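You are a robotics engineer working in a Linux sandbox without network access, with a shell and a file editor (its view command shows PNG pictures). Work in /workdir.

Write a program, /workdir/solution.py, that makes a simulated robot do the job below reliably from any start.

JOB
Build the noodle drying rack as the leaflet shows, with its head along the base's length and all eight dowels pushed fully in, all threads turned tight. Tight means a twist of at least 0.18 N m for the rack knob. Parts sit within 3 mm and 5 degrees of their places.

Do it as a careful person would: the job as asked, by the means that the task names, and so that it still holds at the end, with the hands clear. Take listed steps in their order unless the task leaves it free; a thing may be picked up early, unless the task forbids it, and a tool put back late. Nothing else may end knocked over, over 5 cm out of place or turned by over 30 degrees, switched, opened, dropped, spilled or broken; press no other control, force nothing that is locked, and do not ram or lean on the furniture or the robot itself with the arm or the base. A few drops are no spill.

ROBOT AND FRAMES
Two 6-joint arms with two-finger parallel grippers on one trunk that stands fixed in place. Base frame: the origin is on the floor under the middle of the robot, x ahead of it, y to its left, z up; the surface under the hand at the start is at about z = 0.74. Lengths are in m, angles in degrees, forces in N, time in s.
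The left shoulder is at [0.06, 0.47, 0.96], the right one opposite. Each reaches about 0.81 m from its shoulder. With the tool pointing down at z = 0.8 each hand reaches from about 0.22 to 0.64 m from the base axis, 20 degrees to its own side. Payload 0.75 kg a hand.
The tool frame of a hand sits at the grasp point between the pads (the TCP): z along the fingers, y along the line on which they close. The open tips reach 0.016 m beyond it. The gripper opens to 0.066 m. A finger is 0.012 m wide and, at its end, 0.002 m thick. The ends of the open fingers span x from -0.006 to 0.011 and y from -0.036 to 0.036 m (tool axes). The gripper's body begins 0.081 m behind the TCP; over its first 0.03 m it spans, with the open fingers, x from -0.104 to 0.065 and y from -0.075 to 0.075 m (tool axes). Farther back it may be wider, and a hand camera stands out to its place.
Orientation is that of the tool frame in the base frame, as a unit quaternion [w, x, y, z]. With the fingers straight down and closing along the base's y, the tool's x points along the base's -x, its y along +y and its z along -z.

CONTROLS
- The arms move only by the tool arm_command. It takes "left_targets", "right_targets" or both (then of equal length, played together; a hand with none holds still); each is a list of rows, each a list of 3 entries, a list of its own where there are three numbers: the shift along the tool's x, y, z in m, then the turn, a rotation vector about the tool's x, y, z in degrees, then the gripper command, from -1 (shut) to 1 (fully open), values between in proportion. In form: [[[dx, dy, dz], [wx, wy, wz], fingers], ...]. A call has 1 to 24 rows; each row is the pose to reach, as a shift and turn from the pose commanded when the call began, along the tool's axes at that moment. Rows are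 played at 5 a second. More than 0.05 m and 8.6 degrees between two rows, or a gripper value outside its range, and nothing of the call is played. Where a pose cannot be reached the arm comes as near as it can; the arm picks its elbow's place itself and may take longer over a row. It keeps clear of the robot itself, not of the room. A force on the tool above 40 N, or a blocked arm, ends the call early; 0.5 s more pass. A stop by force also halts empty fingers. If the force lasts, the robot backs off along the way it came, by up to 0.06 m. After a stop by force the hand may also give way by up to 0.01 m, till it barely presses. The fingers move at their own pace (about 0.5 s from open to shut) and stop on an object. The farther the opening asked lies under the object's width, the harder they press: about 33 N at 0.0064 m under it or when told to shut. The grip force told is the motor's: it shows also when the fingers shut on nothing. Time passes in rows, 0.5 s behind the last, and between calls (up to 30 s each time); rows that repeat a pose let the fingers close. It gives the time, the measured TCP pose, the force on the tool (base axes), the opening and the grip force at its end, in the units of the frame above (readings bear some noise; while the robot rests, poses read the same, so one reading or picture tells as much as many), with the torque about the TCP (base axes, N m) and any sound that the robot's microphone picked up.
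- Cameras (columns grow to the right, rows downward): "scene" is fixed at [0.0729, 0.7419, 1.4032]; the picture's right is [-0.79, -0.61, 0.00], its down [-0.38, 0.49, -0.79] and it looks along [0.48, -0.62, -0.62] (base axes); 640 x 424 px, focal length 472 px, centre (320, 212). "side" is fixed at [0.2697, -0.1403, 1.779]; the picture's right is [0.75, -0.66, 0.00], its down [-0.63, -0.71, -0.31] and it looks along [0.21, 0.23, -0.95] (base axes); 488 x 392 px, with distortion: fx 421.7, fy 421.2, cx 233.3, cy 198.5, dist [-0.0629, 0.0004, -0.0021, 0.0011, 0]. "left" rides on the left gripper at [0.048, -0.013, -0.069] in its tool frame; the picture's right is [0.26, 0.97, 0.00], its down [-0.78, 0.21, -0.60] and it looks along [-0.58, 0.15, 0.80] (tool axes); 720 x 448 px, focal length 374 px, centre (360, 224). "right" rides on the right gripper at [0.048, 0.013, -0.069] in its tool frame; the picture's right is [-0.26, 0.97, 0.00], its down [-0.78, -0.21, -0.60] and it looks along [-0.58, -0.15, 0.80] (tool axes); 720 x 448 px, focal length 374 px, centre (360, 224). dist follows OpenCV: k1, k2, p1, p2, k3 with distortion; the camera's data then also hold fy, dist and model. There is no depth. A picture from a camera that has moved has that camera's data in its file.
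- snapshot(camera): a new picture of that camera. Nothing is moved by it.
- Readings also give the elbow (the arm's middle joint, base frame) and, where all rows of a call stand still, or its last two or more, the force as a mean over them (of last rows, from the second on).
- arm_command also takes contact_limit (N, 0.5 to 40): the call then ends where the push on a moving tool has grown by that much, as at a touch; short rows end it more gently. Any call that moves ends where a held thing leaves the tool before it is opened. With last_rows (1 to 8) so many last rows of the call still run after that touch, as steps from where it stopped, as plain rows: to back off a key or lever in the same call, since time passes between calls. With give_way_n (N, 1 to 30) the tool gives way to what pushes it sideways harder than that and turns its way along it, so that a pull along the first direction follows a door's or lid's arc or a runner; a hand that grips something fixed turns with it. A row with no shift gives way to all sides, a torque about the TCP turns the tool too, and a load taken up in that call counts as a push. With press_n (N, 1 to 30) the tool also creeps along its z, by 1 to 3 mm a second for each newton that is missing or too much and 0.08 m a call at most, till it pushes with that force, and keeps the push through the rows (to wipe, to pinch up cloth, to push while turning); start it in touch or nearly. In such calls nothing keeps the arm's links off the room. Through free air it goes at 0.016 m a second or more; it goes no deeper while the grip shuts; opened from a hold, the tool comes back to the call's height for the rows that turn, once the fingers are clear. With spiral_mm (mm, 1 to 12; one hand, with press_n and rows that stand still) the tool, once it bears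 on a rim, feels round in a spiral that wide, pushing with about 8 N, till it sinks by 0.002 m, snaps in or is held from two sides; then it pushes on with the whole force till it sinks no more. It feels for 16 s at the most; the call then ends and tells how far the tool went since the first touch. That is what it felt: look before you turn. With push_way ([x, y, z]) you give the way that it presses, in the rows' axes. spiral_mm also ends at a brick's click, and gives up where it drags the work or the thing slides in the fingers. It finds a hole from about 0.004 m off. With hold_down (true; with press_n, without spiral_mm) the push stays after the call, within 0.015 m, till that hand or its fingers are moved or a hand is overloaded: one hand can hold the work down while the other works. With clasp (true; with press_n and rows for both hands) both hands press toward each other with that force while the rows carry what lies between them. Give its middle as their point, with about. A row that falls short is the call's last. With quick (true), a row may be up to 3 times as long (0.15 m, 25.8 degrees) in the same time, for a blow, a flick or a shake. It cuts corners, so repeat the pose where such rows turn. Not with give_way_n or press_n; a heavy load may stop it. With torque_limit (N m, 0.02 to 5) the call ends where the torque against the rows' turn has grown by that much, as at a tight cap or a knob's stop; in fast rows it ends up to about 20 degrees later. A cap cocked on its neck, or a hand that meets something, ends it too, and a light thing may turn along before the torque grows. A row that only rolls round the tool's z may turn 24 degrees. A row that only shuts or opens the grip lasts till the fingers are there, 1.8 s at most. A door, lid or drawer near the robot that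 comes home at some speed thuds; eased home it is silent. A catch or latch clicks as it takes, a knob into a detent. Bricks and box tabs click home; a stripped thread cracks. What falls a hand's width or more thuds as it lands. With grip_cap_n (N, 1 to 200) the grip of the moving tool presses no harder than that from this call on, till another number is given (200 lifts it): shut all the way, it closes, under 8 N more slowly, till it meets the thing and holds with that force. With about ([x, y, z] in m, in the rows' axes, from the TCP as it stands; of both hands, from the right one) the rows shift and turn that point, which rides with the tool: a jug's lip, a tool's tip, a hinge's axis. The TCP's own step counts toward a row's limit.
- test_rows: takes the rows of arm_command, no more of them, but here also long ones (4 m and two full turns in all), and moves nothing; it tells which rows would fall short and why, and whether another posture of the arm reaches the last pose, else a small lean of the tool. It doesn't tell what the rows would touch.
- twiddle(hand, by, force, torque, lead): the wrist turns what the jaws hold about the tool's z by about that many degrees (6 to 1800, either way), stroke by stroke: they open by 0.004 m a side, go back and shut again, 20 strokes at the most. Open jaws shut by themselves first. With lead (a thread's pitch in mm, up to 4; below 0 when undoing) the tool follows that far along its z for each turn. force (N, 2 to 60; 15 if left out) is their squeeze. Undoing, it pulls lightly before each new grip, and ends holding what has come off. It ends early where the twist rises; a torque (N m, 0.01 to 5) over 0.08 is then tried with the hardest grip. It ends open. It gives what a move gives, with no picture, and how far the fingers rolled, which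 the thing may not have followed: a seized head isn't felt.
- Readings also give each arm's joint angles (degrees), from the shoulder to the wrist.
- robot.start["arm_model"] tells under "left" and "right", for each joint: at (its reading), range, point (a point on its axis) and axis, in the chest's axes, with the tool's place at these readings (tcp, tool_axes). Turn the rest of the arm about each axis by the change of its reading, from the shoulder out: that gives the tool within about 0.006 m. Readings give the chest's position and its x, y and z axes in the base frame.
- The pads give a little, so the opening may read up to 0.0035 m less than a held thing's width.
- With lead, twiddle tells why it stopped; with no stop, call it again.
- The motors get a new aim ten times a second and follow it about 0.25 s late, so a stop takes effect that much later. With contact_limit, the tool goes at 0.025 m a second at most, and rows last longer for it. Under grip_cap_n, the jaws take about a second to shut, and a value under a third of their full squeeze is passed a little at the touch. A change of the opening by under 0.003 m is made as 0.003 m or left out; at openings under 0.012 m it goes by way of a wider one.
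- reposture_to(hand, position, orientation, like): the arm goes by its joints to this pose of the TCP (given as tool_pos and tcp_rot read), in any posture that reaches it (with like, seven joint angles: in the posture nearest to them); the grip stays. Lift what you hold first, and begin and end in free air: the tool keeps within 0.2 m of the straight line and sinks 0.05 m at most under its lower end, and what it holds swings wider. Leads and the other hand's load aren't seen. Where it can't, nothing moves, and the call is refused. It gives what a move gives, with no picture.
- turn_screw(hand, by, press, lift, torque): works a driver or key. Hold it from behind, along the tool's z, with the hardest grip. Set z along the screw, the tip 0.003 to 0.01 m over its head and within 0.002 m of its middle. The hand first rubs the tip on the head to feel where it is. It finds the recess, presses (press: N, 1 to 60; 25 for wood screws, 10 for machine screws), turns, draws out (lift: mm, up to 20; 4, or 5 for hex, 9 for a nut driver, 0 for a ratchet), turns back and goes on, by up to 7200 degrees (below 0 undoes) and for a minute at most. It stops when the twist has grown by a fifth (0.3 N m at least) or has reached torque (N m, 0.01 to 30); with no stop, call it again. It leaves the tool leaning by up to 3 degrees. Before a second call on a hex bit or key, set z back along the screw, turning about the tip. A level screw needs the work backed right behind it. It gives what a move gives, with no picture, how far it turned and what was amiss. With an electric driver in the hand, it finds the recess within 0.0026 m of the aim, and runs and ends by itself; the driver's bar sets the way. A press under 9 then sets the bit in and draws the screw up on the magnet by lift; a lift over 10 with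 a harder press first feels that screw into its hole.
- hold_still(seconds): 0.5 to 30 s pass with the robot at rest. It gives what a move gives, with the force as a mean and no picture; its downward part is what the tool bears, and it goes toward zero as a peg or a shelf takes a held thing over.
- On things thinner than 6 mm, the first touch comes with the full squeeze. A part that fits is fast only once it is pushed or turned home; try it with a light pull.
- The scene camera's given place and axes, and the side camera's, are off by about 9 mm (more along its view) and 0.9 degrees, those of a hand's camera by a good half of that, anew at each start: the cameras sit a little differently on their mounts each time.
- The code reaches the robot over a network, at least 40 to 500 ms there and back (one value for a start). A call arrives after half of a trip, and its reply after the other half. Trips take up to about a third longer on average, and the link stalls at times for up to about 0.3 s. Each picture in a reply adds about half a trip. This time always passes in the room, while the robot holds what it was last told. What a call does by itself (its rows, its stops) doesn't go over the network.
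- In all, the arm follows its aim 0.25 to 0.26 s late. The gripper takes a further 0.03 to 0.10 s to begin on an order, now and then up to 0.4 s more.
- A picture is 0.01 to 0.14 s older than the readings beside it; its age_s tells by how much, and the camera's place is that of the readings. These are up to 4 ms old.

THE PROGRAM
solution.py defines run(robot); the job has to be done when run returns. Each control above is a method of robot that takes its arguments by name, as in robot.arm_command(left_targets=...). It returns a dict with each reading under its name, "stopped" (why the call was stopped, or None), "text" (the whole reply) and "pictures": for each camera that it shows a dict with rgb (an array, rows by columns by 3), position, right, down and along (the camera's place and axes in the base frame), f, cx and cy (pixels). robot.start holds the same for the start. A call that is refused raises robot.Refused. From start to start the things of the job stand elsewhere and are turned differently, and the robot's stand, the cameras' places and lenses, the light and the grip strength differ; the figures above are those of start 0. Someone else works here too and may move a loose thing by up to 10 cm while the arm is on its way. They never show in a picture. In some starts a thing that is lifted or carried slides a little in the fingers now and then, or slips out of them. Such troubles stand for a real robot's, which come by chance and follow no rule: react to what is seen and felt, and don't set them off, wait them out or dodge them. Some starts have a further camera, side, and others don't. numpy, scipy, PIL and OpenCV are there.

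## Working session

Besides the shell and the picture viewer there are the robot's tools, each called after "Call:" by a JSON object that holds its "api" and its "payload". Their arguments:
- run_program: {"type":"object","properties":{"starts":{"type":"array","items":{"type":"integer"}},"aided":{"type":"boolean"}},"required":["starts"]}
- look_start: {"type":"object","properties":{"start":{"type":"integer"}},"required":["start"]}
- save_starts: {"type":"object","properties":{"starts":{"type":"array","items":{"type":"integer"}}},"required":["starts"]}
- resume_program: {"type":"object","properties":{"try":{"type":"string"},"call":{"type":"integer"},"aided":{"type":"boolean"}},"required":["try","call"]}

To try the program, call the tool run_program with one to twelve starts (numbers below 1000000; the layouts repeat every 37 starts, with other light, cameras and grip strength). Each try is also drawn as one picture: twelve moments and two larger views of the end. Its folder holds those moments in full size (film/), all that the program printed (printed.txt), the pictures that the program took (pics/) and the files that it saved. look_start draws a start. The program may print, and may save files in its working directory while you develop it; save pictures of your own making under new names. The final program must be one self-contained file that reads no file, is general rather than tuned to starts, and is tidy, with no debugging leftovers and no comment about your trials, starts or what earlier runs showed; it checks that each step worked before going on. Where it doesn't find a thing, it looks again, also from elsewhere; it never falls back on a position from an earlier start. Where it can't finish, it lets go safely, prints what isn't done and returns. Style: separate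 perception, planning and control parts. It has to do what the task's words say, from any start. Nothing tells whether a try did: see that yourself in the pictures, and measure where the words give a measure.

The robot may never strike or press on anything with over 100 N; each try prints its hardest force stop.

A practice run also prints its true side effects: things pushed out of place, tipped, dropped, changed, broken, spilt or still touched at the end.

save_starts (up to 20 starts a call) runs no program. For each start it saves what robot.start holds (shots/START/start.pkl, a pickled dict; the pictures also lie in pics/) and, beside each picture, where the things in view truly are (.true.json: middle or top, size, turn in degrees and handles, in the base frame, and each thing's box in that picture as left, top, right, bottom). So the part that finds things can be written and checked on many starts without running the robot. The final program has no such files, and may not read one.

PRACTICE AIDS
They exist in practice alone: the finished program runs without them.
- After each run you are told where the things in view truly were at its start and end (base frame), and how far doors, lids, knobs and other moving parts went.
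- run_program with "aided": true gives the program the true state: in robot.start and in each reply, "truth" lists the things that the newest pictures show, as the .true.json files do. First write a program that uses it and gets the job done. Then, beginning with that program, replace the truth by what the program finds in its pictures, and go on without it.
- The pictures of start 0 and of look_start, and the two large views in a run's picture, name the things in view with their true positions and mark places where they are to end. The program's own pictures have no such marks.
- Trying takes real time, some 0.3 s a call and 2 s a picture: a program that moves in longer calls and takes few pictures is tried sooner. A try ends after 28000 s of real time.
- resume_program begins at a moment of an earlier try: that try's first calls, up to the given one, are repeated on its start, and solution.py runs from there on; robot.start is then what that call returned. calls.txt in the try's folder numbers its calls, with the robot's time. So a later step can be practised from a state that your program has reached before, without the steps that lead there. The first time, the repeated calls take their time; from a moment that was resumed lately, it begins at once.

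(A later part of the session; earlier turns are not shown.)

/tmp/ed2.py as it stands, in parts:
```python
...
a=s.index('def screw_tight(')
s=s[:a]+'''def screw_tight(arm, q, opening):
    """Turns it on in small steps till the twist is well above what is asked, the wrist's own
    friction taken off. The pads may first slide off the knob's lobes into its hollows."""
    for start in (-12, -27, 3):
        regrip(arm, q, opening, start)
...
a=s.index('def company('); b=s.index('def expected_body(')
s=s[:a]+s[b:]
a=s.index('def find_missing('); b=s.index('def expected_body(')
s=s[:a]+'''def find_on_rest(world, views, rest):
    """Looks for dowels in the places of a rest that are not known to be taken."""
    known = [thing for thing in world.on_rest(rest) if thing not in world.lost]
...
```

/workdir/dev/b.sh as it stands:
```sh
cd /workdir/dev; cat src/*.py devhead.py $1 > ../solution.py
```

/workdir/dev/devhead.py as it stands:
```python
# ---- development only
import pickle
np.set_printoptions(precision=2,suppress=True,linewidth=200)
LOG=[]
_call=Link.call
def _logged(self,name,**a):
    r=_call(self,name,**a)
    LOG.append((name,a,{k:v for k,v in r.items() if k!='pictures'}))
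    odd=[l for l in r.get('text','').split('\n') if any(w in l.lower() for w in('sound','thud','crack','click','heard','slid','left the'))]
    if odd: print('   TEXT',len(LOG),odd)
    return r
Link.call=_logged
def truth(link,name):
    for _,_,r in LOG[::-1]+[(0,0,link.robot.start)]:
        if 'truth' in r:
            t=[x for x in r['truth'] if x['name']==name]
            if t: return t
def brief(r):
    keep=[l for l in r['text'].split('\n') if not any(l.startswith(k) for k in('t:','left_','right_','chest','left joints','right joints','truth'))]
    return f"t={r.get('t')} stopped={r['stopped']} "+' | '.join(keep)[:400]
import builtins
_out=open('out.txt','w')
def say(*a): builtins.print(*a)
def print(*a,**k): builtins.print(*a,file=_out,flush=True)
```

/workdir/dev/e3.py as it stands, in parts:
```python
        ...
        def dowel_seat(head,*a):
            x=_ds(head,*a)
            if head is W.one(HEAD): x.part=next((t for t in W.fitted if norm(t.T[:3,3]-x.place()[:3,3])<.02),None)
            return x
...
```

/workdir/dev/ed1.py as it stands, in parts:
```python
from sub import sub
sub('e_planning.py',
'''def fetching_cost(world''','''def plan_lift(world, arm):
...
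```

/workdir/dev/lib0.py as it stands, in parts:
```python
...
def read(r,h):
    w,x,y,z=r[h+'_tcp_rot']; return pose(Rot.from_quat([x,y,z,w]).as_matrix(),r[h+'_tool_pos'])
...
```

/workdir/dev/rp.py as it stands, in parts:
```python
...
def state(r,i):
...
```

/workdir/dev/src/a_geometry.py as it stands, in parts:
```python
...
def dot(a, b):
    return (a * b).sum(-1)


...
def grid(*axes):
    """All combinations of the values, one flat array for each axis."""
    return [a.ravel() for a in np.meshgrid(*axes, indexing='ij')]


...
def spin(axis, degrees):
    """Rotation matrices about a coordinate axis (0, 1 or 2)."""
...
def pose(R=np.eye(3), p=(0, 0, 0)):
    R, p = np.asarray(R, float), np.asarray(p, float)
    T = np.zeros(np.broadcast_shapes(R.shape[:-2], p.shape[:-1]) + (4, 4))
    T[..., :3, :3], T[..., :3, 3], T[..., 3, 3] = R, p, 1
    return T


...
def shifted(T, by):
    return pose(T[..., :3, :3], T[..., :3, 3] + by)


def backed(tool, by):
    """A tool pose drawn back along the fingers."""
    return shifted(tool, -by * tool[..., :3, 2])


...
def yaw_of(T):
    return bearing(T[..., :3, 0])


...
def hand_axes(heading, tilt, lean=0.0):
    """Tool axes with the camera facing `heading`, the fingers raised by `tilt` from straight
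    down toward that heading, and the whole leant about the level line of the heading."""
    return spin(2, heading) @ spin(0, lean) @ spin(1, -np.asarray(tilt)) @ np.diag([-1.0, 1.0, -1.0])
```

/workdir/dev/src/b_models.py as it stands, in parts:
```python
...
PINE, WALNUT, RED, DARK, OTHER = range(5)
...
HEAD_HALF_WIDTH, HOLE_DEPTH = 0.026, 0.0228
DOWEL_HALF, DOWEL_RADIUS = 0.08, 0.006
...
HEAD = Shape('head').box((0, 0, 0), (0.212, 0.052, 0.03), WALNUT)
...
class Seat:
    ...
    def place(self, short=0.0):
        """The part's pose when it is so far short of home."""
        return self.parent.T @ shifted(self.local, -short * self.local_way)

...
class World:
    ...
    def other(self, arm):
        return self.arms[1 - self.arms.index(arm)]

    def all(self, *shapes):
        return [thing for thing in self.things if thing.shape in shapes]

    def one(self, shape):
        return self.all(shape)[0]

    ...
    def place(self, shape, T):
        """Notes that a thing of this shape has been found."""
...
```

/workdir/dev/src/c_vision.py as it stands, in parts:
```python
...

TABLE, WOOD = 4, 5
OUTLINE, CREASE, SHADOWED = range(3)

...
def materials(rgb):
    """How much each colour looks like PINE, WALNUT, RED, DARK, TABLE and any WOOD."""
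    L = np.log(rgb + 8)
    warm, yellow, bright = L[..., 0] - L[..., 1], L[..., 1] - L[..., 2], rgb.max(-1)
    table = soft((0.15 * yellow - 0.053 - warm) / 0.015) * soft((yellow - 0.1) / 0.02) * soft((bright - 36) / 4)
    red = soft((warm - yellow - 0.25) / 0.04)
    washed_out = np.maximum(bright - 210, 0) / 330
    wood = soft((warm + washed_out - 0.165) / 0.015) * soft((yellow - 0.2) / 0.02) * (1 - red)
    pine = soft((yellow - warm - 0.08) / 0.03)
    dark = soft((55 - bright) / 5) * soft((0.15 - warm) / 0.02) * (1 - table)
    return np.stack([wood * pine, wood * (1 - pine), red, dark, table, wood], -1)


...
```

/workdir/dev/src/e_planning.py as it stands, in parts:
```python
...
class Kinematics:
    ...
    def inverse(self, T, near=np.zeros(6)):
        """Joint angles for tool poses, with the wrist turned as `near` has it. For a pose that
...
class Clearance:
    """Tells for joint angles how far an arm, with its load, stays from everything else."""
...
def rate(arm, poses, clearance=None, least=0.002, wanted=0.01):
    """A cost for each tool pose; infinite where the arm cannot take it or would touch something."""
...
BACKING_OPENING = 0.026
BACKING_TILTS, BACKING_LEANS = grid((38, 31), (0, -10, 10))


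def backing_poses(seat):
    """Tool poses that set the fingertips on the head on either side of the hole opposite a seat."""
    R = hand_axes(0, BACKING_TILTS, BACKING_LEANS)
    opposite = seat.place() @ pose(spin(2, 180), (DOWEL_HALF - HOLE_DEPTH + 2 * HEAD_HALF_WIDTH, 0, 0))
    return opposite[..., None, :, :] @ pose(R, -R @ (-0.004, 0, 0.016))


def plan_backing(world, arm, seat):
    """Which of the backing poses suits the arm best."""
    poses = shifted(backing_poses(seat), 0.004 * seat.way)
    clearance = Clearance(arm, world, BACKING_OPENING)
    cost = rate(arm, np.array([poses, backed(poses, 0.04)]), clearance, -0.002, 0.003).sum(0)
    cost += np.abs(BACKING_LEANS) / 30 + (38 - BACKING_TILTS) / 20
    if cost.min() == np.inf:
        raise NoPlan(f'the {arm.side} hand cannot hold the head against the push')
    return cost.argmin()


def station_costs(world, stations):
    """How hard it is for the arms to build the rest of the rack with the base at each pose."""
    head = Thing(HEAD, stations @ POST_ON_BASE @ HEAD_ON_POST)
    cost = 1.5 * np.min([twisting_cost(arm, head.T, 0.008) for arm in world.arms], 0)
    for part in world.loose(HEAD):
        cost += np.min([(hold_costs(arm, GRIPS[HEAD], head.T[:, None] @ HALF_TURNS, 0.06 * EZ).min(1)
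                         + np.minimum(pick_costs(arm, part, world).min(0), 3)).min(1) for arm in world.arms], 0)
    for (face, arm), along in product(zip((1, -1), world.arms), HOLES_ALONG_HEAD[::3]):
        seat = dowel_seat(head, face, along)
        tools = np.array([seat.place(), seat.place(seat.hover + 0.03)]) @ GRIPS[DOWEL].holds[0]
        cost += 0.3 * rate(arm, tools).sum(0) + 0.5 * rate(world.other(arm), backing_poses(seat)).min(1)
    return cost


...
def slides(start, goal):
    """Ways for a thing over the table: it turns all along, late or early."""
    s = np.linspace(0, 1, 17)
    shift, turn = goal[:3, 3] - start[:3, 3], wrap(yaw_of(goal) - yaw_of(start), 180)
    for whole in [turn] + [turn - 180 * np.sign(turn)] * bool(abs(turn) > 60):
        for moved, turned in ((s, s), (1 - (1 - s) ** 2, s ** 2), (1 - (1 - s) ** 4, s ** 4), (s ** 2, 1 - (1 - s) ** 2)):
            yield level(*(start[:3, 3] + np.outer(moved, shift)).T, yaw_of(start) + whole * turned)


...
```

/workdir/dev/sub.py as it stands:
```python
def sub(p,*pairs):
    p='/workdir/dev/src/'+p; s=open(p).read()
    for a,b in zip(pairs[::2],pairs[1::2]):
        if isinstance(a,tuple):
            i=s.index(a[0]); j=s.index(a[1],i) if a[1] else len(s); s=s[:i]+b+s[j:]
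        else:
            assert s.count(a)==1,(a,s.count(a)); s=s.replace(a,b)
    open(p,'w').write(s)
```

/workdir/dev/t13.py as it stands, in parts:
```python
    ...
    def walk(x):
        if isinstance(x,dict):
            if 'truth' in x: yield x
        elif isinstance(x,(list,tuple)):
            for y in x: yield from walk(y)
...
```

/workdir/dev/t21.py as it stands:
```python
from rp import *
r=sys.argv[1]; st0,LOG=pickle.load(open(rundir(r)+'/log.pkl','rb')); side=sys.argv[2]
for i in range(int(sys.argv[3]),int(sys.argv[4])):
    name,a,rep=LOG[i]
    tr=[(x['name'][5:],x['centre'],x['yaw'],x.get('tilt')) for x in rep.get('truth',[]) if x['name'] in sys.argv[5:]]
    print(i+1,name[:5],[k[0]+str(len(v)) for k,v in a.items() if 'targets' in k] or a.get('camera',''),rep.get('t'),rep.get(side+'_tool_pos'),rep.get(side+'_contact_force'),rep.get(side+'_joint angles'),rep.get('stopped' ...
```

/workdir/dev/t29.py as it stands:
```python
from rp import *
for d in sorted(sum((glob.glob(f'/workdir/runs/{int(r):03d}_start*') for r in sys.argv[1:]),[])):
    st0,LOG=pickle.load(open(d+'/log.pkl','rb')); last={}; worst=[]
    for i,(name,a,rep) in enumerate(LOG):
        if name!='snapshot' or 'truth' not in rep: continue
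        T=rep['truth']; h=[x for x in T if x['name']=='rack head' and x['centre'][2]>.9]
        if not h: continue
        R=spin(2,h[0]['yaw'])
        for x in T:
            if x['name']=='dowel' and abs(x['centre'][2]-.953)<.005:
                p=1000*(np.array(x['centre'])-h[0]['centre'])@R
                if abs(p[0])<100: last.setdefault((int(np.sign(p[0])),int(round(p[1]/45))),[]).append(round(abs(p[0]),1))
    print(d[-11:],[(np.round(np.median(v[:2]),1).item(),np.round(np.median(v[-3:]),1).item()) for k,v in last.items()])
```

Call:
{"api": "resume_program", "payload": {"try": "045_start15", "call": 744, "aided": true}}

```text
start 15: the program ran to its end; ended at 1757 s after 69 calls; force stops 0; side effects: none; picture: runs/047_start15/film.png
truly, at the start (base frame, m): rack base middle [0.575, 0.033, 0.757], turned 40.0 degrees; rack post middle [0.392, 0.314, 0.755], turned 78.0 degrees; rack head middle [0.415, -0.247, 0.755], turned -11.0 degrees; dowel middle [0.559, 0.332, 0.764], turned -73.0 degrees; dowel middle [0.596, 0.344, 0.764], turned -73.0 degrees; dowel middle [0.632, 0.355, 0.764], turned -73.0 degrees; dowel middle [0.668, 0.367, 0.764], turned -73.0 degrees; dowel middle [0.561, -0.244, 0.764], turned -120.0 degrees; dowel middle [0.595, -0.263, 0.764], turned -120.0 degrees; dowel middle [0.628, -0.282, 0.764], turned -120.0 degrees; dowel middle [0.661, -0.301, 0.764], turned -120.0 degrees; rack knob middle [0.4, 0.137, 0.753], turned 20.0 degrees; dowel rest middle [0.613, 0.349, 0.751], turned -73.0 degrees
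truly, at the end (base frame, m): rack base middle [0.438, -0.105, 0.757], turned 94.0 degrees; rack post middle [0.438, -0.105, 0.865], turned 4.0 degrees; rack head middle [0.437, -0.105, 0.955], turned -86.0 degrees; dowel middle [0.397, -0.025, 0.953], turned -87.0 degrees; dowel middle [0.345, -0.028, 0.953], turned -87.0 degrees; dowel middle [0.469, -0.02, 0.953], turned -87.0 degrees; dowel middle [0.518, -0.016, 0.953], turned -84.0 degrees; dowel middle [0.356, -0.194, 0.953], turned -85.0 degrees; dowel middle [0.478, -0.186, 0.953], turned -87.0 degrees; dowel middle [0.53, -0.182, 0.953], turned -86.0 degrees; dowel middle [0.408, -0.191, 0.953], turned -85.0 degrees; rack knob middle [0.438, -0.105, 0.983], turned -84.0 degrees
calls 813 real 116 The rack is built. |
```

```bash
cd /workdir/dev; cut -c1-200 /workdir/runs/047_start15/out.txt; python t29.py 47; python t21.py 47:15 left 18 45 | cut -c1-150
```

```text
== 14 dowel 4 into the right side call 744 t=1614.2 real 0
   [746] measure dowel 67/67x11/11 d=[-0.1 -1.   0.9] 0.2deg dowel rest 66/73x29/36 d=[ 0.5  0.2 -0.1] 0.3deg relerr [ 1.5  1.6 -1.8]
   [751] measure dowel 69/69x10/10 d=[-0.3 -0.3 -0.4] 0.0deg
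   [755] measure dowel 63/63x8/8 d=[-0.7 -0.9 -0.5] 0.1deg
   [744-757] take dowel right cost 0.0 gap 0.0107
   [762] measure head 128/148x74/86 d=[ 0.  -0.6  0.2] 0.2deg dowel 95/98x14/15 d=[ 0.4  0.9 -1.1] 0.5deg relerr [2.  0.1 0.3]
   [757-762] present [42.6   1.46]
   [764] measure head 66/79x25/35 d=[-1.   0.5  1. ] 0.1deg
   [782-783] advance want 18 got [19.43  1.05]
   [790] press 19.0 | 3:2.5 3:10.7 3:11.2 6:12.6 9:14.2 9:26.0 9:24.9 | drift [3.3 8.3 2.1]
   [797] measure head 59/62x31/34 d=[-0.   0.6  0. ] 0.2deg
   [793-797] check_dowel True 0.0
== 15 a last look at dowel 3 into the right side call 797 t=1723.9 real 92
   [799] measure head 90/94x47/50 d=[-0.   0.3  0. ] 0.2deg
   [797-799] check_dowel True 0.0
== 16 a last look at dowel 2 into the right side call 799 t=1726.6 real 95
   [801] measure head 122/156x43/74 d=[ 0.  -0.2 -0.2] 0.2deg
   [799-801] check_dowel True 0.0
== 17 a last look at dowel 1 into the right side call 801 t=1729.4 real 97
   [803] measure head 109/129x30/50 d=[ 0.1 -0.6  0.1] 0.1deg
   [801-803] check_dowel True 0.0
== 18 a last look at dowel 4 into the left side call 803 t=1732.0 real 99
   [806] measure head 80/82x52/53 d=[ 0.4  1.1 -0.1] 0.2deg
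   [803-806] check_dowel True 0.5
== 19 a last look at dowel 3 into the left side call 806 t=1741.3 real 105
   [808] measure head 68/70x33/35 d=[-0.2 -0.1  0.9] 0.1deg
   [806-808] check_dowel True 0.0
== 20 a last look at dowel 2 into the left side call 808 t=1744.2 real 107
   [810] measure head 65/74x36/43 d=[-0.4 -0.6  0.5] 0.2deg
   [808-810] check_dowel True 0.0
== 21 a last look at dowel 1 into the left side call 810 t=1747.6 real 110
   [812] measure head 54/62x12/17 d=[-1.  -0.2  0.7] 0.2deg
   [810-812] check_dowel True 0.0
== 22 the hands clear call 812 t=1750.6 real 113
The rack is built.
047_start15 [(82.6, 82.6), (83.2, 83.2), (82.6, 82.6), (82.1, 83.1), (83.1, 83.1), (83.7, 83.7), (83.8, 83.8), (83.3, 83.3)]
19 arm_c ['l17'] 1654.4 [0.5157, -0.0161, 1.0105] [-5.8, 4.1, -3.0] [40.2, 42.3, 0.0, 45.5, 27.5, 56.4, -59.6]  
20 snaps left None None None None  []
21 arm_c ['l9'] 1657.5 [0.5192, -0.0528, 0.9779] [-3.4, 2.5, -3.1] [42.6, 52.7, 0.0, 32.2, 26.0, 58.2, -56.1]  
22 arm_c ['l5'] 1659.2 [0.5213, -0.0518, 0.9836] [-11.5, 11.0, -4.2] [42.4, 53.0, 0.0, 30.7, 25.6, 59.1, -55.9]  
23 arm_c ['l7'] 1661.4 [0.5195, -0.0605, 0.9936] [-12.8, 11.0, -2.5] [43.1, 56.7, 0.0, 21.7, 24.4, 63.3, -53.1]  
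24 arm_c ['l8'] 1663.6 [0.5199, -0.0606, 0.9764] [-3.6, 2.6, -4.7] [42.9, 56.7, 0.0, 24.8, 25.4, 61.4, -54.7]  
25 arm_c ['l7'] 1665.7 [0.521, -0.0597, 0.9821] [13.7, -12.3, 1.5] [43.0, 56.7, 0.0, 23.9, 24.7, 61.9, -53.9]  
26 arm_c ['l6'] 1667.6 [0.5198, -0.0599, 0.9958] [-12.8, 11.9, -2.7] [43.0, 55.6, 0.0, 23.7, 24.9, 62.1, -53.8]  
27 arm_c ['l8'] 1670.0 [0.5204, -0.061, 0.9898] [-12.9, 11.1, -3.1] [43.0, 56.8, 0.0, 22.5, 25.0, 62.5, -53.7]  
28 arm_c ['l6'] 1671.9 [0.5216, -0.0607, 0.9666] [16.7, -16.3, 0.7] [43.0, 57.8, 0.0, 24.3, 24.8, 61.3, -53.8]  
29 arm_c ['l11'] 1674.8 [0.5219, -0.0608, 0.9713] [16.3, -14.6, 0.3] [42.9, 57.7, 0.0, 23.7, 25.2, 61.8, -53.9]  
30 arm_c ['l9'] 1677.3 [0.5201, -0.0601, 0.9828] [-5.5, 4.7, -4.4] [43.0, 56.3, 0.0, 24.4, 24.9, 61.6, -54.2]  
31 arm_c ['l5'] 1678.9 [0.5203, -0.0602, 0.9855] [-7.1, 6.8, -2.4] [43.0, 56.2, 0.0, 24.1, 24.7, 61.8, -53.4]  
32 arm_c ['r5'] 1680.6 [0.5203, -0.0603, 0.9865] [-9.8, 9.2, -2.4] [43.0, 56.2, 0.0, 24.0, 24.7, 61.8, -53.4]  
33 arm_c ['r8'] 1682.9 [0.5204, -0.0604, 0.987] [-7.1, 7.3, -2.5] [43.0, 56.3, 0.0, 23.9, 24.7, 61.8, -53.4]  
34 arm_c ['r5'] 1684.5 [0.5205, -0.0604, 0.9873] [-7.2, 6.2, -1.7] [43.0, 56.3, 0.0, 23.8, 24.7, 61.9, -53.4]  
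35 arm_c ['r5'] 1686.2 [0.5205, -0.0605, 0.9875] [-5.7, 4.5, -2.1] [43.0, 56.3, 0.0, 23.8, 24.7, 61.9, -53.4]  
36 arm_c ['r5'] 1687.9 [0.5205, -0.0605, 0.9876] [-5.3, 5.1, -0.7] [43.0, 56.3, 0.0, 23.7, 24.7, 61.9, -53.4]  
37 arm_c ['r5'] 1689.5 [0.5205, -0.0605, 0.9877] [-4.4, 4.4, -1.9] [43.0, 56.3, 0.0, 23.7, 24.7, 61.9, -53.4]  
38 arm_c ['r5'] 1691.2 [0.5206, -0.0606, 0.9878] [-3.1, 3.6, -0.6] [43.0, 56.3, 0.0, 23.7, 24.7, 61.9, -53.4]  
39 arm_c ['r7'] 1693.3 [0.5206, -0.0606, 0.9878] [-3.1, 3.5, -1.1] [43.0, 56.3, 0.0, 23.6, 24.7, 61.9, -53.4]  
40 arm_c ['r3', 'l3'] 1694.6 [0.519, -0.062, 0.9857] [11.2, -8.4, 2.0] [43.1, 56.6, 0.0, 23.6, 25.0, 61.9, -53.5]  
41 arm_c ['r3', 'l3'] 1696.1 [0.5181, -0.0628, 0.9959] [5.8, -4.8, 2.2] [43.3, 56.2, 0.0, 22.5, 24.6, 62.4, -53.1]  
42 arm_c ['r3', 'l3'] 1697.3 [0.5186, -0.0607, 0.992] [-13.8, 12.3, -4.0] [43.1, 56.0, 0.0, 23.5, 24.8, 62.4, -53.4]  
43 arm_c ['r3', 'l3'] 1698.7 [0.5207, -0.0606, 0.9832] [9.3, -2.9, 3.9] [43.1, 57.0, 0.0, 22.9, 24.3, 62.4, -52.9]  
44 arm_c ['r3', 'l3'] 1700.0 [0.5205, -0.0607, 0.9888] [-10.8, 16.0, -3.0] [43.1, 56.6, 0.0, 22.9, 24.4, 62.4, -53.2]  
45 arm_c ['r3', 'l3'] 1701.2 [0.5184, -0.0626, 0.9887] [-10.8, 14.3, -2.8] [43.2, 56.6, 0.0, 23.0, 24.7, 62.3, -53.4]  
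```

```bash
cd /workdir/dev; export OMP_NUM_THREADS=1; cat > t62.py <<'E'
from rp import *
np.set_printoptions(precision=1,suppress=True,linewidth=200)
W=state('45:15',14); a=W.arms[0]; seat=dowel_seat(W.one(HEAD),-1,.088)
print(W.one(HEAD).T[:3,3],yaw_of(W.one(HEAD).T))
c=Clearance(a,W,BACKING_OPENING,True,True)
for head in(0,-8,8):
  for tilt in(45,38,31,24):
    s=''
    for lean in(-30,-20,-10,0,10,20,30):
        R=hand_axes(head,tilt,lean); opp=seat.place()@pose(spin(2,180),(DOWEL_HALF-HOLE_DEPTH+2*HEAD_HALF_WIDTH,0,0))
        T=opp@pose(R,-R@(-.004,0,.016)); q=a.kin.inverse(T); q2=a.kin.inverse(np.array([shifted(T,.004*seat.way),backed(shifted(T,.004*seat.way),.04)]))
        s+=f' {q[2]:3.0f}/{c(q2).min()*1000:5.1f}'
    print(head,tilt,s)
E
python t62.py
```

```text
[ 0.4 -0.1  1. ] 4.838510746506347
0 45   11/ -6.0  11/ -7.6  11/ -2.5  20/ -3.1  41/ -3.6  52/ -3.8  61/ -5.8
0 38   11/-11.2  11/-10.0  11/ -6.5  11/ -2.7  23/  5.4  43/  4.8  54/  0.2
0 31   11/ -7.0  11/ -3.3  11/ -6.0  11/ -8.2  11/ -2.0  27/  4.8  45/  1.1
0 24   11/ -7.7  11/ -1.7  11/ -0.4  11/ -5.0  11/ -4.4  11/ -0.8  30/  3.1
-8 45   11/ -6.5  11/ -7.8  11/ -9.3  11/ -6.9  28/ -6.7  46/-10.1  57/-13.6
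-8 38   11/ -9.2  11/ -7.3  11/ -7.3  11/ -7.9  11/  3.2  37/  2.5  52/ -0.7
-8 31   11/ -8.5  11/ -5.2  11/ -6.3  11/ -4.1  11/ -4.3  20/  3.6  45/  2.8
-8 24   11/-10.1  11/ -6.5  11/  4.4  11/ -7.4  11/ -4.5  11/ -0.4  33/  3.4
8 45   11/ -7.8  11/ -3.4  18/  3.2  37/  2.9  47/ -2.0  55/ -7.0  62/-12.1
8 38   11/ -6.6  11/ -6.7  11/ -7.4  11/  2.4  33/  3.1  45/  2.0  54/ -3.2
8 31   11/ -8.1  11/ -7.8  11/ -7.3  11/ -6.4  11/ -0.0  29/  3.0  43/ -1.2
8 24   11/ -3.1  11/  0.0  11/ -6.3  11/ -6.6  11/ -5.3  11/ -3.3  21/  2.7
```

```bash
cd /workdir/dev; export OMP_NUM_THREADS=1; cat > ed2.py <<'E'
from sub import sub
sub('e_planning.py',
'''BACKING_TILTS, BACKING_LEANS = grid((38, 31), (0, -10, 10))
''','''BACKING_TILTS, BACKING_LEANS = grid((38, 31), (0, -10, 10, -20, 20))
BACKING_COSTS = (BACKING_LEANS / 18) ** 2 + (38 - BACKING_TILTS) / 20
''',
'''clearance, -0.002, 0.003).sum(0)
    cost += np.abs(BACKING_LEANS) / 30 + (38 - BACKING_TILTS) / 20
''','''clearance, -0.002, 0.003).sum(0) + BACKING_COSTS
''',
'''        cost += 0.3 * rate(arm, tools).sum(0) + 0.5 * rate(world.other(arm), backing_poses(seat)).min(1)
''','''        backing = rate(world.other(arm), backing_poses(seat)) + 2 * BACKING_COSTS
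        cost += 0.3 * rate(arm, tools).sum(0) + 0.5 * backing.min(1)
''')
E
python ed2.py; cat off.py; cat dv.py | head -40
```

```text
# offline run of the planner: perfect arms, true places
exec(open("/workdir/dev/dl.py").read())
import traceback
class Sim(Arm):
    def anchor(s): s.aim=s.q
    def motors(s): return s.q
    def go_by_joints(s,q): s.q=s.aim=q
    def gap(s): return s.g
    def aim_for(s,q,*a): return q
    def grips(s,w): s.g=w; return True
    def send(s,aims,**o):
        N[0]+=1; N[1]+=len(s.spaced(aims)); s.q=s.aim=aims[-1]
        if s.opening: s.g=s.opening
def offline(s):
    global search,Arm,measure,stand_out,press_between,screw_down,screw_tight,wiggle,N
    st=start(s); R=FakeRobot(st); Arm=Sim; J=Job(R); W=J.world; N=[0,0]; log=[]
    for a in J.arms: a.q=np.array(st[a.side+'_joint angles'])[Kinematics.USED]; a.g=FULL_GAP; a.anchor(); J.cameras[a].view=lambda a=a:Thing(KNOB,a.tool())
    W.things=LAY[s]=[Thing(SH[n],T) for n,T in LAYOUTS[s]]
    W.fitted.append(W.one(BASE)); W.front=FRONTS.get(s,level(.25,0,TABLE_Z,0))
    if SEED:
        rnd=np.random.default_rng([SEED,s]); t=W.one([HEAD,HEAD,POST,KNOB,BASE][rnd.integers(5)])
        for _ in range(200):
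            T=nudged(t.T,np.r_[rnd.uniform(.04,.1)*spin(2,rnd.uniform(0,360))[:,0],0,0,rnd.uniform(-40,40)])
            if gaps(t.shape,T[None],[x for x in W.things if x is not t]).min()>.003 and W.overhang(t.shape,T)<0: break
        t.T=T; log.append(f'[{t.name} {T[0,3]:.2f} {T[1,3]:.2f} {yaw_of(T):.0f}]')
    def measure(world,views,things,hands=()):
        B=[Body(t.shape,t.T,np.eye(6)) for t in things]
        for b in B: b.matched=b.shown=50
        return B
    press_between=lambda a,b,way,travel,most:a.glide(shifted(a.tool(),way*travel)) or True; stand_out=lambda *a:0; wiggle=lambda *a:0
    rnd2=np.random.default_rng([SEED,s,1]); search=lambda v,sh,T,*a:nudged(T,rnd2.normal(size=6)*(.012,.012,0,0,0,5)*(SEED>0))
    screw_down=screw_tight=lambda *a:0
    J.survey=J.park_all; ins=J.inspect
    J.inspect=lambda seat,part,v:(-THREAD_TRAVEL,0) if part in W.fitted else ins(seat,part,v)
    sa,sl,tk=J.set_aside,J.slide,J.take
    J.set_aside=lambda t,*a:(log.append('aside:'+t.name),sa(t,*a))
    J.slide=lambda t,g,w:(sl(t,g,w),log.append(f'slide{t.name[0]}{g.arm.side[0].upper()}({w[-1,0,3]:.2f},{w[-1,1,3]:.2f},{wrap(yaw_of(t.T),180):.0f})'))
    J.take=lambda g:(log.append(f'{g.thing.name[0]}{g.arm.side[0].upper()}{g.cost:.0f}'),tk(g))
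    t0=time.time()
    try:
        for k,(name,step) in enumerate(J.steps()):
            if k<=int(os.environ.get('LAST',99)): step()
    except Trouble as e:
        log.append(f'FAIL {name}: {e}')
        if len(sys.argv)==2:
            tb=sys.exc_info()[2]; ex=[]
            while tb:
                f=tb.tb_frame; print(f.f_code.co_name,tb.tb_lineno,end=' > '); tb=tb.tb_next
                if f.f_code.co_name=='plan_route': L=f.f_locals; ex=[(L['arm'],L['goal'])]; print(L['start'],L['goal'],L['ends'])
            plot(W,ex)
    print(s,*log,N,f'{time.time()-t0:.0f}s',flush=True)
    return J
import os; SEED=int(os.environ.get('SEED',0)); FRONTS=pickle.load(open('/workdir/dev/fronts.pkl','rb'))
SH={x.name:x for x in World.COUNTS}; LAY={}
LAYOUTS=pickle.load(open('/workdir/dev/layouts.pkl','rb'))
if __name__=='__main__':
    for s in (map(int,sys.argv[1:]) if sys.argv[1:] else range(37)): offline(s)
from dl import *
from mont import mont
class ReplayLink:
    def __init__(s,st): s.robot=FakeRobot(st); s.readings=st; s.pic=None
    def call(s,name,camera): return {'pictures':{camera:s.pic}}
def load022(s):
    LOG,pics,moves,st=pickle.load(open(f'/workdir/runs/022_start{s}/log.pkl','rb'))
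    link=ReplayLink(st); A={h:Arm(link,h) for h in('left','right')}; C={c:Camera(A[c]) for c in A}; V=[]
    for tag,c,p,r in pics:
        if c not in A: continue
        link.pic=p; link.readings=r; v=C[c].view(); v.tag=tag; v.name=c; V.append(v)
    return A,V,C
def true_things(s):
    D=things(s); out=[]
    for n,sh,off in(('rack base',BASE,90),('rack post',POST,180),('rack head',HEAD,90),('rack knob',KNOB,0),('dowel',DOWEL,0),('dowel rest',REST,0),('leaflet',LEAFLET,90)):
        for t in D.get(n,[]):
            T=level(*t['centre'],t['yaw']+off)
            if sh is LEAFLET: T=T@pose(p=(-.096,0,-.133))
            out.append(Thing(sh,T))
    return out
def draw(view,bodies,scenery=(),scale=1.5,reach=3):
    im=cv2.resize(np.clip(view.rgb,0,255).astype(np.uint8)[:,:,::-1],None,fx=scale,fy=scale,interpolation=cv2.INTER_CUBIC)
    scene=[(b.shape,b.T) for b in bodies]+list(scenery)
    for b in bodies:
        P,N,mode,*k=visible_edges(view,b.shape,b.T,scene)
        if not len(P): continue
        uv=view.project(P); off,sure=find_edges(view,uv,N,mode,*k,reach)
        for p,o,su,m in zip(uv,off,sure,mode):
            c=(255,0,0) if su<.23 else (0,0,255) if abs(o)>1.5 else [(0,255,0),(0,255,255),(255,255,0)][m]
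            cv2.circle(im,tuple(((p+0.5)*scale*16-8).astype(int)),18,c,-1,cv2.LINE_AA,4)
    return im

def measured(W,V,th,H):
    """measure, leaving the views where the best fit put them"""
    g=measure.__globals__; f=g['fit']; keep={}
    class Spy(Body):
        made=[]
        def __init__(s,shape,*a): Body0.__init__(s,shape,*a); Spy.made.append(s)
    def spy(views,bodies,*a,**k):
        Spy.made=[]; g['Body']=Spy
```

```bash
cd /workdir/dev; cat src/*.py > /tmp/all.py; awk 'length>120{print FILENAME":"FNR": "length": "$0}' src/*.py; python - <<'E'
import ast,re,collections
s=open('/tmp/all.py').read(); t=ast.parse(s)
names=collections.Counter(re.findall(r'[A-Za-z_][A-Za-z_0-9]*',re.sub(r'""".*?"""','',s,flags=re.S)))
defs=set()
for n in ast.walk(t):
    if isinstance(n,(ast.FunctionDef,ast.ClassDef)): defs.add(n.name)
    elif isinstance(n,ast.Name) and isinstance(n.ctx,ast.Store): defs.add(n.id)
    elif isinstance(n,ast.Attribute) and isinstance(n.ctx,ast.Store): defs.add(n.attr)
    elif isinstance(n,ast.alias): defs.add(n.asname or n.name)
print('once:',[d for d in defs if names[d]<2])
for f in ast.walk(t):
    if isinstance(f,ast.FunctionDef):
        loads={n.id for n in ast.walk(f) if isinstance(n,ast.Name) and isinstance(n.ctx,ast.Load)}
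        st={n.id for n in ast.walk(f) if isinstance(n,ast.Name) and isinstance(n.ctx,ast.Store)}|{a.arg for a in f.args.args}
        u=st-loads-{'_','self'}
        if u: print(f.name,u)
E
for f in src/*.py; do echo $f; head -c 100 $f | head -3 | cat -A | cut -c1-50; tail -n 3 $f | cat -A | cut -c1-60; done; python -m pyflakes --version; python -m pycodestyle --version
```

```text
src/c_vision.py:226: 122:                 push = (np.c_[normals, -dot(normals, seen[:, :2]) / seen[:, 2]] * view.f / seen[:, 2:]) @ view.T[:3, :3].T
src/d_survey.py:143: 121:     sightings = [Sighting(view, thing, world.scenery([thing]), metres, degrees) for view, thing in product(views, things)
src/e_planning.py:261: 121:                 total += 7 * (1 - shown.mean()) ** 2 + 4 * (np.isin(met, confusing) | ~shown).mean() * len(confusing) / 2
src/e_planning.py:486: 122:         for moved, turned in ((s, s), (1 - (1 - s) ** 2, s ** 2), (1 - (1 - s) ** 4, s ** 4), (s ** 2, 1 - (1 - s) ** 2)):
once: ['TABLE', '__call__']
src/a_geometry.py
"""Builds the noodle drying rack: post into base, 
$
Lengths are i
    return spin(2, heading) @ spin(0, lean) @ spin(1, -np.as
$
$
src/b_models.py
# ================================================
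$
PINE, WAL
        self.lost = [other for other in self.lost if other n
$
$
src/c_vision.py
# ================================================
$
TABLE
    return nudged(expected, mean)$
$
$
src/d_survey.py
CELL = 0.004$
MAP_X, MAP_Y = np.arange(0.16, 0.95, CELL), np.ara
PROBE_HEIGHTS 
    if body.confirmed(24) and body.ends_found(0.55) and sum(
        return seat.offset(body.T)[0]$
    return None$
src/e_planning.py
# ================================================
$
class K
        raise NoPlan('there is no place for the base where t
    return best[1:]$
$
src/f_control.py
# ================================================
$
class St
                return arm.roll(arm.rolled())$
    raise Trouble('the knob does not get tight')$
$
src/g_job.py
$
# ================================================
$
$
def run(robot):$
    Job(robot).run()$
python3.13: No module named pyflakes
python3.13: No module named pycodestyle
```

```bash
cd /workdir/dev; export OMP_NUM_THREADS=1; grep -n "TABLE\b" src/*.py | head; cat > ed3.py <<'E'
from sub import sub
sub('c_vision.py',
'''                push = (np.c_[normals, -dot(normals, seen[:, :2]) / seen[:, 2]] * view.f / seen[:, 2:]) @ view.T[:3, :3].T
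''','''                push = np.c_[normals, -dot(normals, seen[:, :2]) / seen[:, 2]] @ view.T[:3, :3].T * view.f / seen[:, 2:]
''',
'TABLE, WOOD = 4, 5\n','WOOD = 5\n',
'RED, DARK, TABLE and any WOOD','RED, DARK, the table and any WOOD')
sub('d_survey.py',
'''metres, degrees) for view, thing in product(views, things)
''','''metres, degrees)
                 for view, thing in product(views, things)
''')
sub('e_planning.py',
'''                total += 7 * (1 - shown.mean()) ** 2 + 4 * (np.isin(met, confusing) | ~shown).mean() * len(confusing) / 2
''','''                total += 7 * (1 - shown.mean()) ** 2
                total += 4 * (np.isin(met, confusing) | ~shown).mean() if confusing else 0
''',
'''        for moved, turned in ((s, s), (1 - (1 - s) ** 2, s ** 2), (1 - (1 - s) ** 4, s ** 4), (s ** 2, 1 - (1 - s) ** 2)):
''','''        for moved, turned in ((s, s), (1 - left ** 2, s ** 2), (1 - left ** 4, s ** 4), (s ** 2, 1 - left ** 2)):
''',
'''    s = np.linspace(0, 1, 17)
''','''    s, left = np.linspace((0, 1), (1, 0), 17).T
''')
import glob
for p in sorted(glob.glob('src/*.py')):
    s=open(p).read().strip('\n')+'\n'
    open(p,'w').write(s+('' if 'g_job' in p else '\n\n'))
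E
python ed3.py; awk 'length>120{print FILENAME":"FNR": "length": "$0}' src/*.py
(python off.py $(seq 0 2 36) > o1.txt 2>&1 &); python off.py $(seq 1 2 35) > o2.txt 2>&1; sleep 20; cat o1.txt o2.txt | sort -n | cut -c1-220
```

```text
src/c_vision.py:3:TABLE, WOOD = 4, 5
src/c_vision.py:13:    """How much each colour looks like PINE, WALNUT, RED, DARK, TABLE and any WOOD."""
0 pL1 aside:head hR1 aside:knob kL1 slidebL(0.37,-0.05,-34) slidebR(0.36,-0.07,4) hR1 kL1 dL1 dL1 dL1 dL0 dR0 dR1 dR2 dR5 [279, 3199] 14s
1 pL1 aside:head hR1 aside:knob kR0 slidebL(0.40,-0.10,14) hR1 kR0 dL1 dL1 dL1 dL0 dR1 dR0 dR1 dR1 [264, 3082] 11s
2 pL1 slidebL(0.36,-0.07,-4) hR1 kL1 dL0 dL1 dL1 dL2 dR0 dR0 dR1 dR0 [239, 2741] 10s
3 pL1 aside:head hR1 aside:knob kL0 slidebL(0.38,-0.08,14) hR1 kL2 dL1 dL1 dL1 dL0 dR0 dR1 dR0 dR0 [264, 2981] 10s
4 pL1 aside:knob kL1 slidebR(0.35,-0.06,-5) hR1 kL1 dL0 dL1 dL1 dL0 dR1 dR1 dR0 dR0 [251, 2805] 8s
5 pL2 aside:head hR1 slidebR(0.39,-0.14,23) hR1 kR0 dL1 dL1 dL0 dL1 dR0 dR1 dR1 dR1 [251, 2997] 10s
6 pL1 slidebR(0.35,-0.04,-5) hR1 kL1 dL1 dL0 dL0 dL1 dR0 dR1 dR1 dR0 [239, 2717] 7s
7 pL2 aside:head hR1 slidebR(0.36,-0.10,23) hR1 kL2 dL0 dL0 dL1 dL0 dR0 dR1 dR0 dR0 [251, 2867] 9s
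8 pL1 slidebR(0.35,-0.06,-5) hR1 kR0 dL1 dL1 dL2 dL3 dR0 dR0 dR1 dR0 [239, 2738] 8s
9 pL1 slidebR(0.38,-0.04,4) hR1 kL1 dL1 dL1 dL0 dL0 dR0 dR1 dR1 dR0 [237, 2693] 7s
10 pL1 slidebR(0.37,-0.07,4) hR1 kR0 dL1 dL1 dL1 dL0 dR0 dR1 dR1 dR0 [237, 2809] 9s
11 pL2 aside:head hR1 aside:knob kR0 slidebR(0.40,-0.13,31) hR1 kR0 dL1 dL1 dL1 dL0 dR0 dR1 dR1 dR0 [259, 2995] 9s
12 pL1 aside:knob kL0 slidebL(0.40,0.13,2) aside:head hR1 slidebL(0.37,-0.04,-2) hR1 kL1 dL1 dL1 dL0 dL0 dR0 dR0 dR1 dR0 [279, 3223] 20s
13 pL1 slidebR(0.38,-0.11,23) hR1 kL4 dL1 dL1 dL1 dL0 dR0 dR1 dR1 dR0 [238, 2690] 10s
14 pL1 aside:head hR1 slidebL(0.41,-0.11,15) hR1 kL2 dL1 dL0 dL1 dL0 dR0 dR1 dR1 dR2 [253, 2884] 7s
15 pL1 aside:head hR1 slidebR(0.44,-0.09,-7) slidebR(0.43,-0.10,13) hR1 kL2 dL1 dL0 dL1 dL1 dR0 dR1 dR1 dR0 [262, 3049] 8s
16 pL1 slidebL(0.41,-0.08,14) hR1 kL1 dL1 dL1 dL0 dL1 dR0 dR1 dR0 dR1 [238, 2687] 8s
17 pL1 aside:knob kR1 slidebR(0.36,-0.07,4) hR1 kR0 dL1 dL1 dL1 dL0 dR0 dR1 dR0 dR0 [251, 2914] 11s
18 pL1 aside:head hR1 slidebR(0.37,-0.11,23) hR1 kR0 dL0 dL1 dL0 dL1 dR1 dR0 dR0 dR0 [251, 2905] 10s
19 pL1 slidebR(0.35,-0.03,4) hR1 kR1 dL0 dL1 dL1 dL1 dR1 dR1 dR0 dR0 [238, 2788] 11s
20 pL5 aside:head hR1 slidebR(0.36,-0.08,22) hR1 kR0 dL1 dL0 dL1 dL0 dR0 dR1 dR1 dR1 [244, 2952] 10s
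21 pL1 aside:knob kR1 slidebL(0.40,-0.07,5) hR1 kR1 dL1 dL0 dL1 dL0 dR0 dR1 dR1 dR2 [252, 2868] 11s
22 pL1 slidebR(0.37,-0.10,23) hR1 kL2 dL1 dL1 dL2 dL3 dR1 dR0 dR1 dR0 [237, 2784] 9s
23 pL1 aside:knob kL0 slidebL(0.35,0.04,5) hR2 kL1 dL1 dL0 dL1 dL0 dR0 dR1 dR1 dR0 [250, 2841] 10s
24 pL1 slidebR(0.37,-0.06,14) slidehL(0.54,-0.05,86) hR2 kL1 dL1 dL0 dL1 dL0 dR1 dR1 dR1 dR1 [254, 2901] 12s
25 pL1 slidebR(0.38,-0.13,14) hR1 kR1 dL2 dL2 dL0 dL3 dR1 dR0 dR1 dR0 [238, 2778] 11s
26 pL1 aside:head hR1 aside:knob kR1 slidebR(0.35,-0.03,4) hR1 kR1 dL1 dL0 dL1 dL0 dR0 dR0 dR1 dR0 [261, 2901] 18s
27 pL5 aside:head hR1 aside:knob kR0 slidebR(0.38,-0.11,23) hR1 kR0 dL1 dL1 dL0 dL0 dR0 dR1 dR1 dR0 [259, 2940] 12s
28 pL1 aside:knob kR0 slidebR(0.37,-0.06,-33) slidebR(0.36,-0.07,4) hR1 kR0 dL1 dL1 dL0 dL0 dR0 dR0 dR1 dR0 [264, 3142] 13s
29 pL1 aside:knob kR0 slidebR(0.36,-0.07,4) hR1 kR0 dL1 dL0 dL0 dL0 dR0 dR1 dR1 dR0 [250, 2863] 11s
30 pR6 aside:knob kR0 slidebR(0.39,-0.08,43) slidebR(0.38,-0.11,23) hR1 kR0 dL1 dL0 dL1 dL0 dR0 dR1 dR0 dR0 [261, 3146] 12s
31 pL1 slidebL(0.36,-0.04,-4) hR1 kL1 dL1 dL1 dL0 dL0 dR0 dR0 dR1 dR0 [238, 2715] 11s
32 pL1 aside:head hR1 slidebR(0.38,-0.08,22) hR1 kL2 dL1 dL1 dL1 dL0 dR0 dR0 dR0 dR0 [249, 2889] 10s
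33 pL1 aside:head hR1 slidebL(0.35,-0.04,-4) hR1 kR2 dL1 dL1 dL1 dL0 dR0 dR1 dR1 dR0 [250, 2842] 9s
34 pL1 slidebL(0.42,0.10,-14) hL1 kL1 dL0 dL1 dL0 dL0 dR0 dR0 dR1 dR0 [236, 2691] 9s
35 pL1 aside:head hR1 aside:knob kR0 slidebL(0.37,-0.07,13) hR1 kR1 dL0 dL0 dL1 dL0 dR0 dR1 dR1 dR0 [263, 3055] 11s
```

```bash
cd /workdir/dev; tail -1 o1.txt | cut -c1-200; echo "dict()" > cfg.txt; sh b.sh e3.py
```

```text
36 pL1 aside:knob kL0 slidebR(0.36,-0.06,4) hR1 kL1 dL1 dL1 dL1 dL0 dR0 dR1 dR1 dR0 [252, 2847] 11s
```

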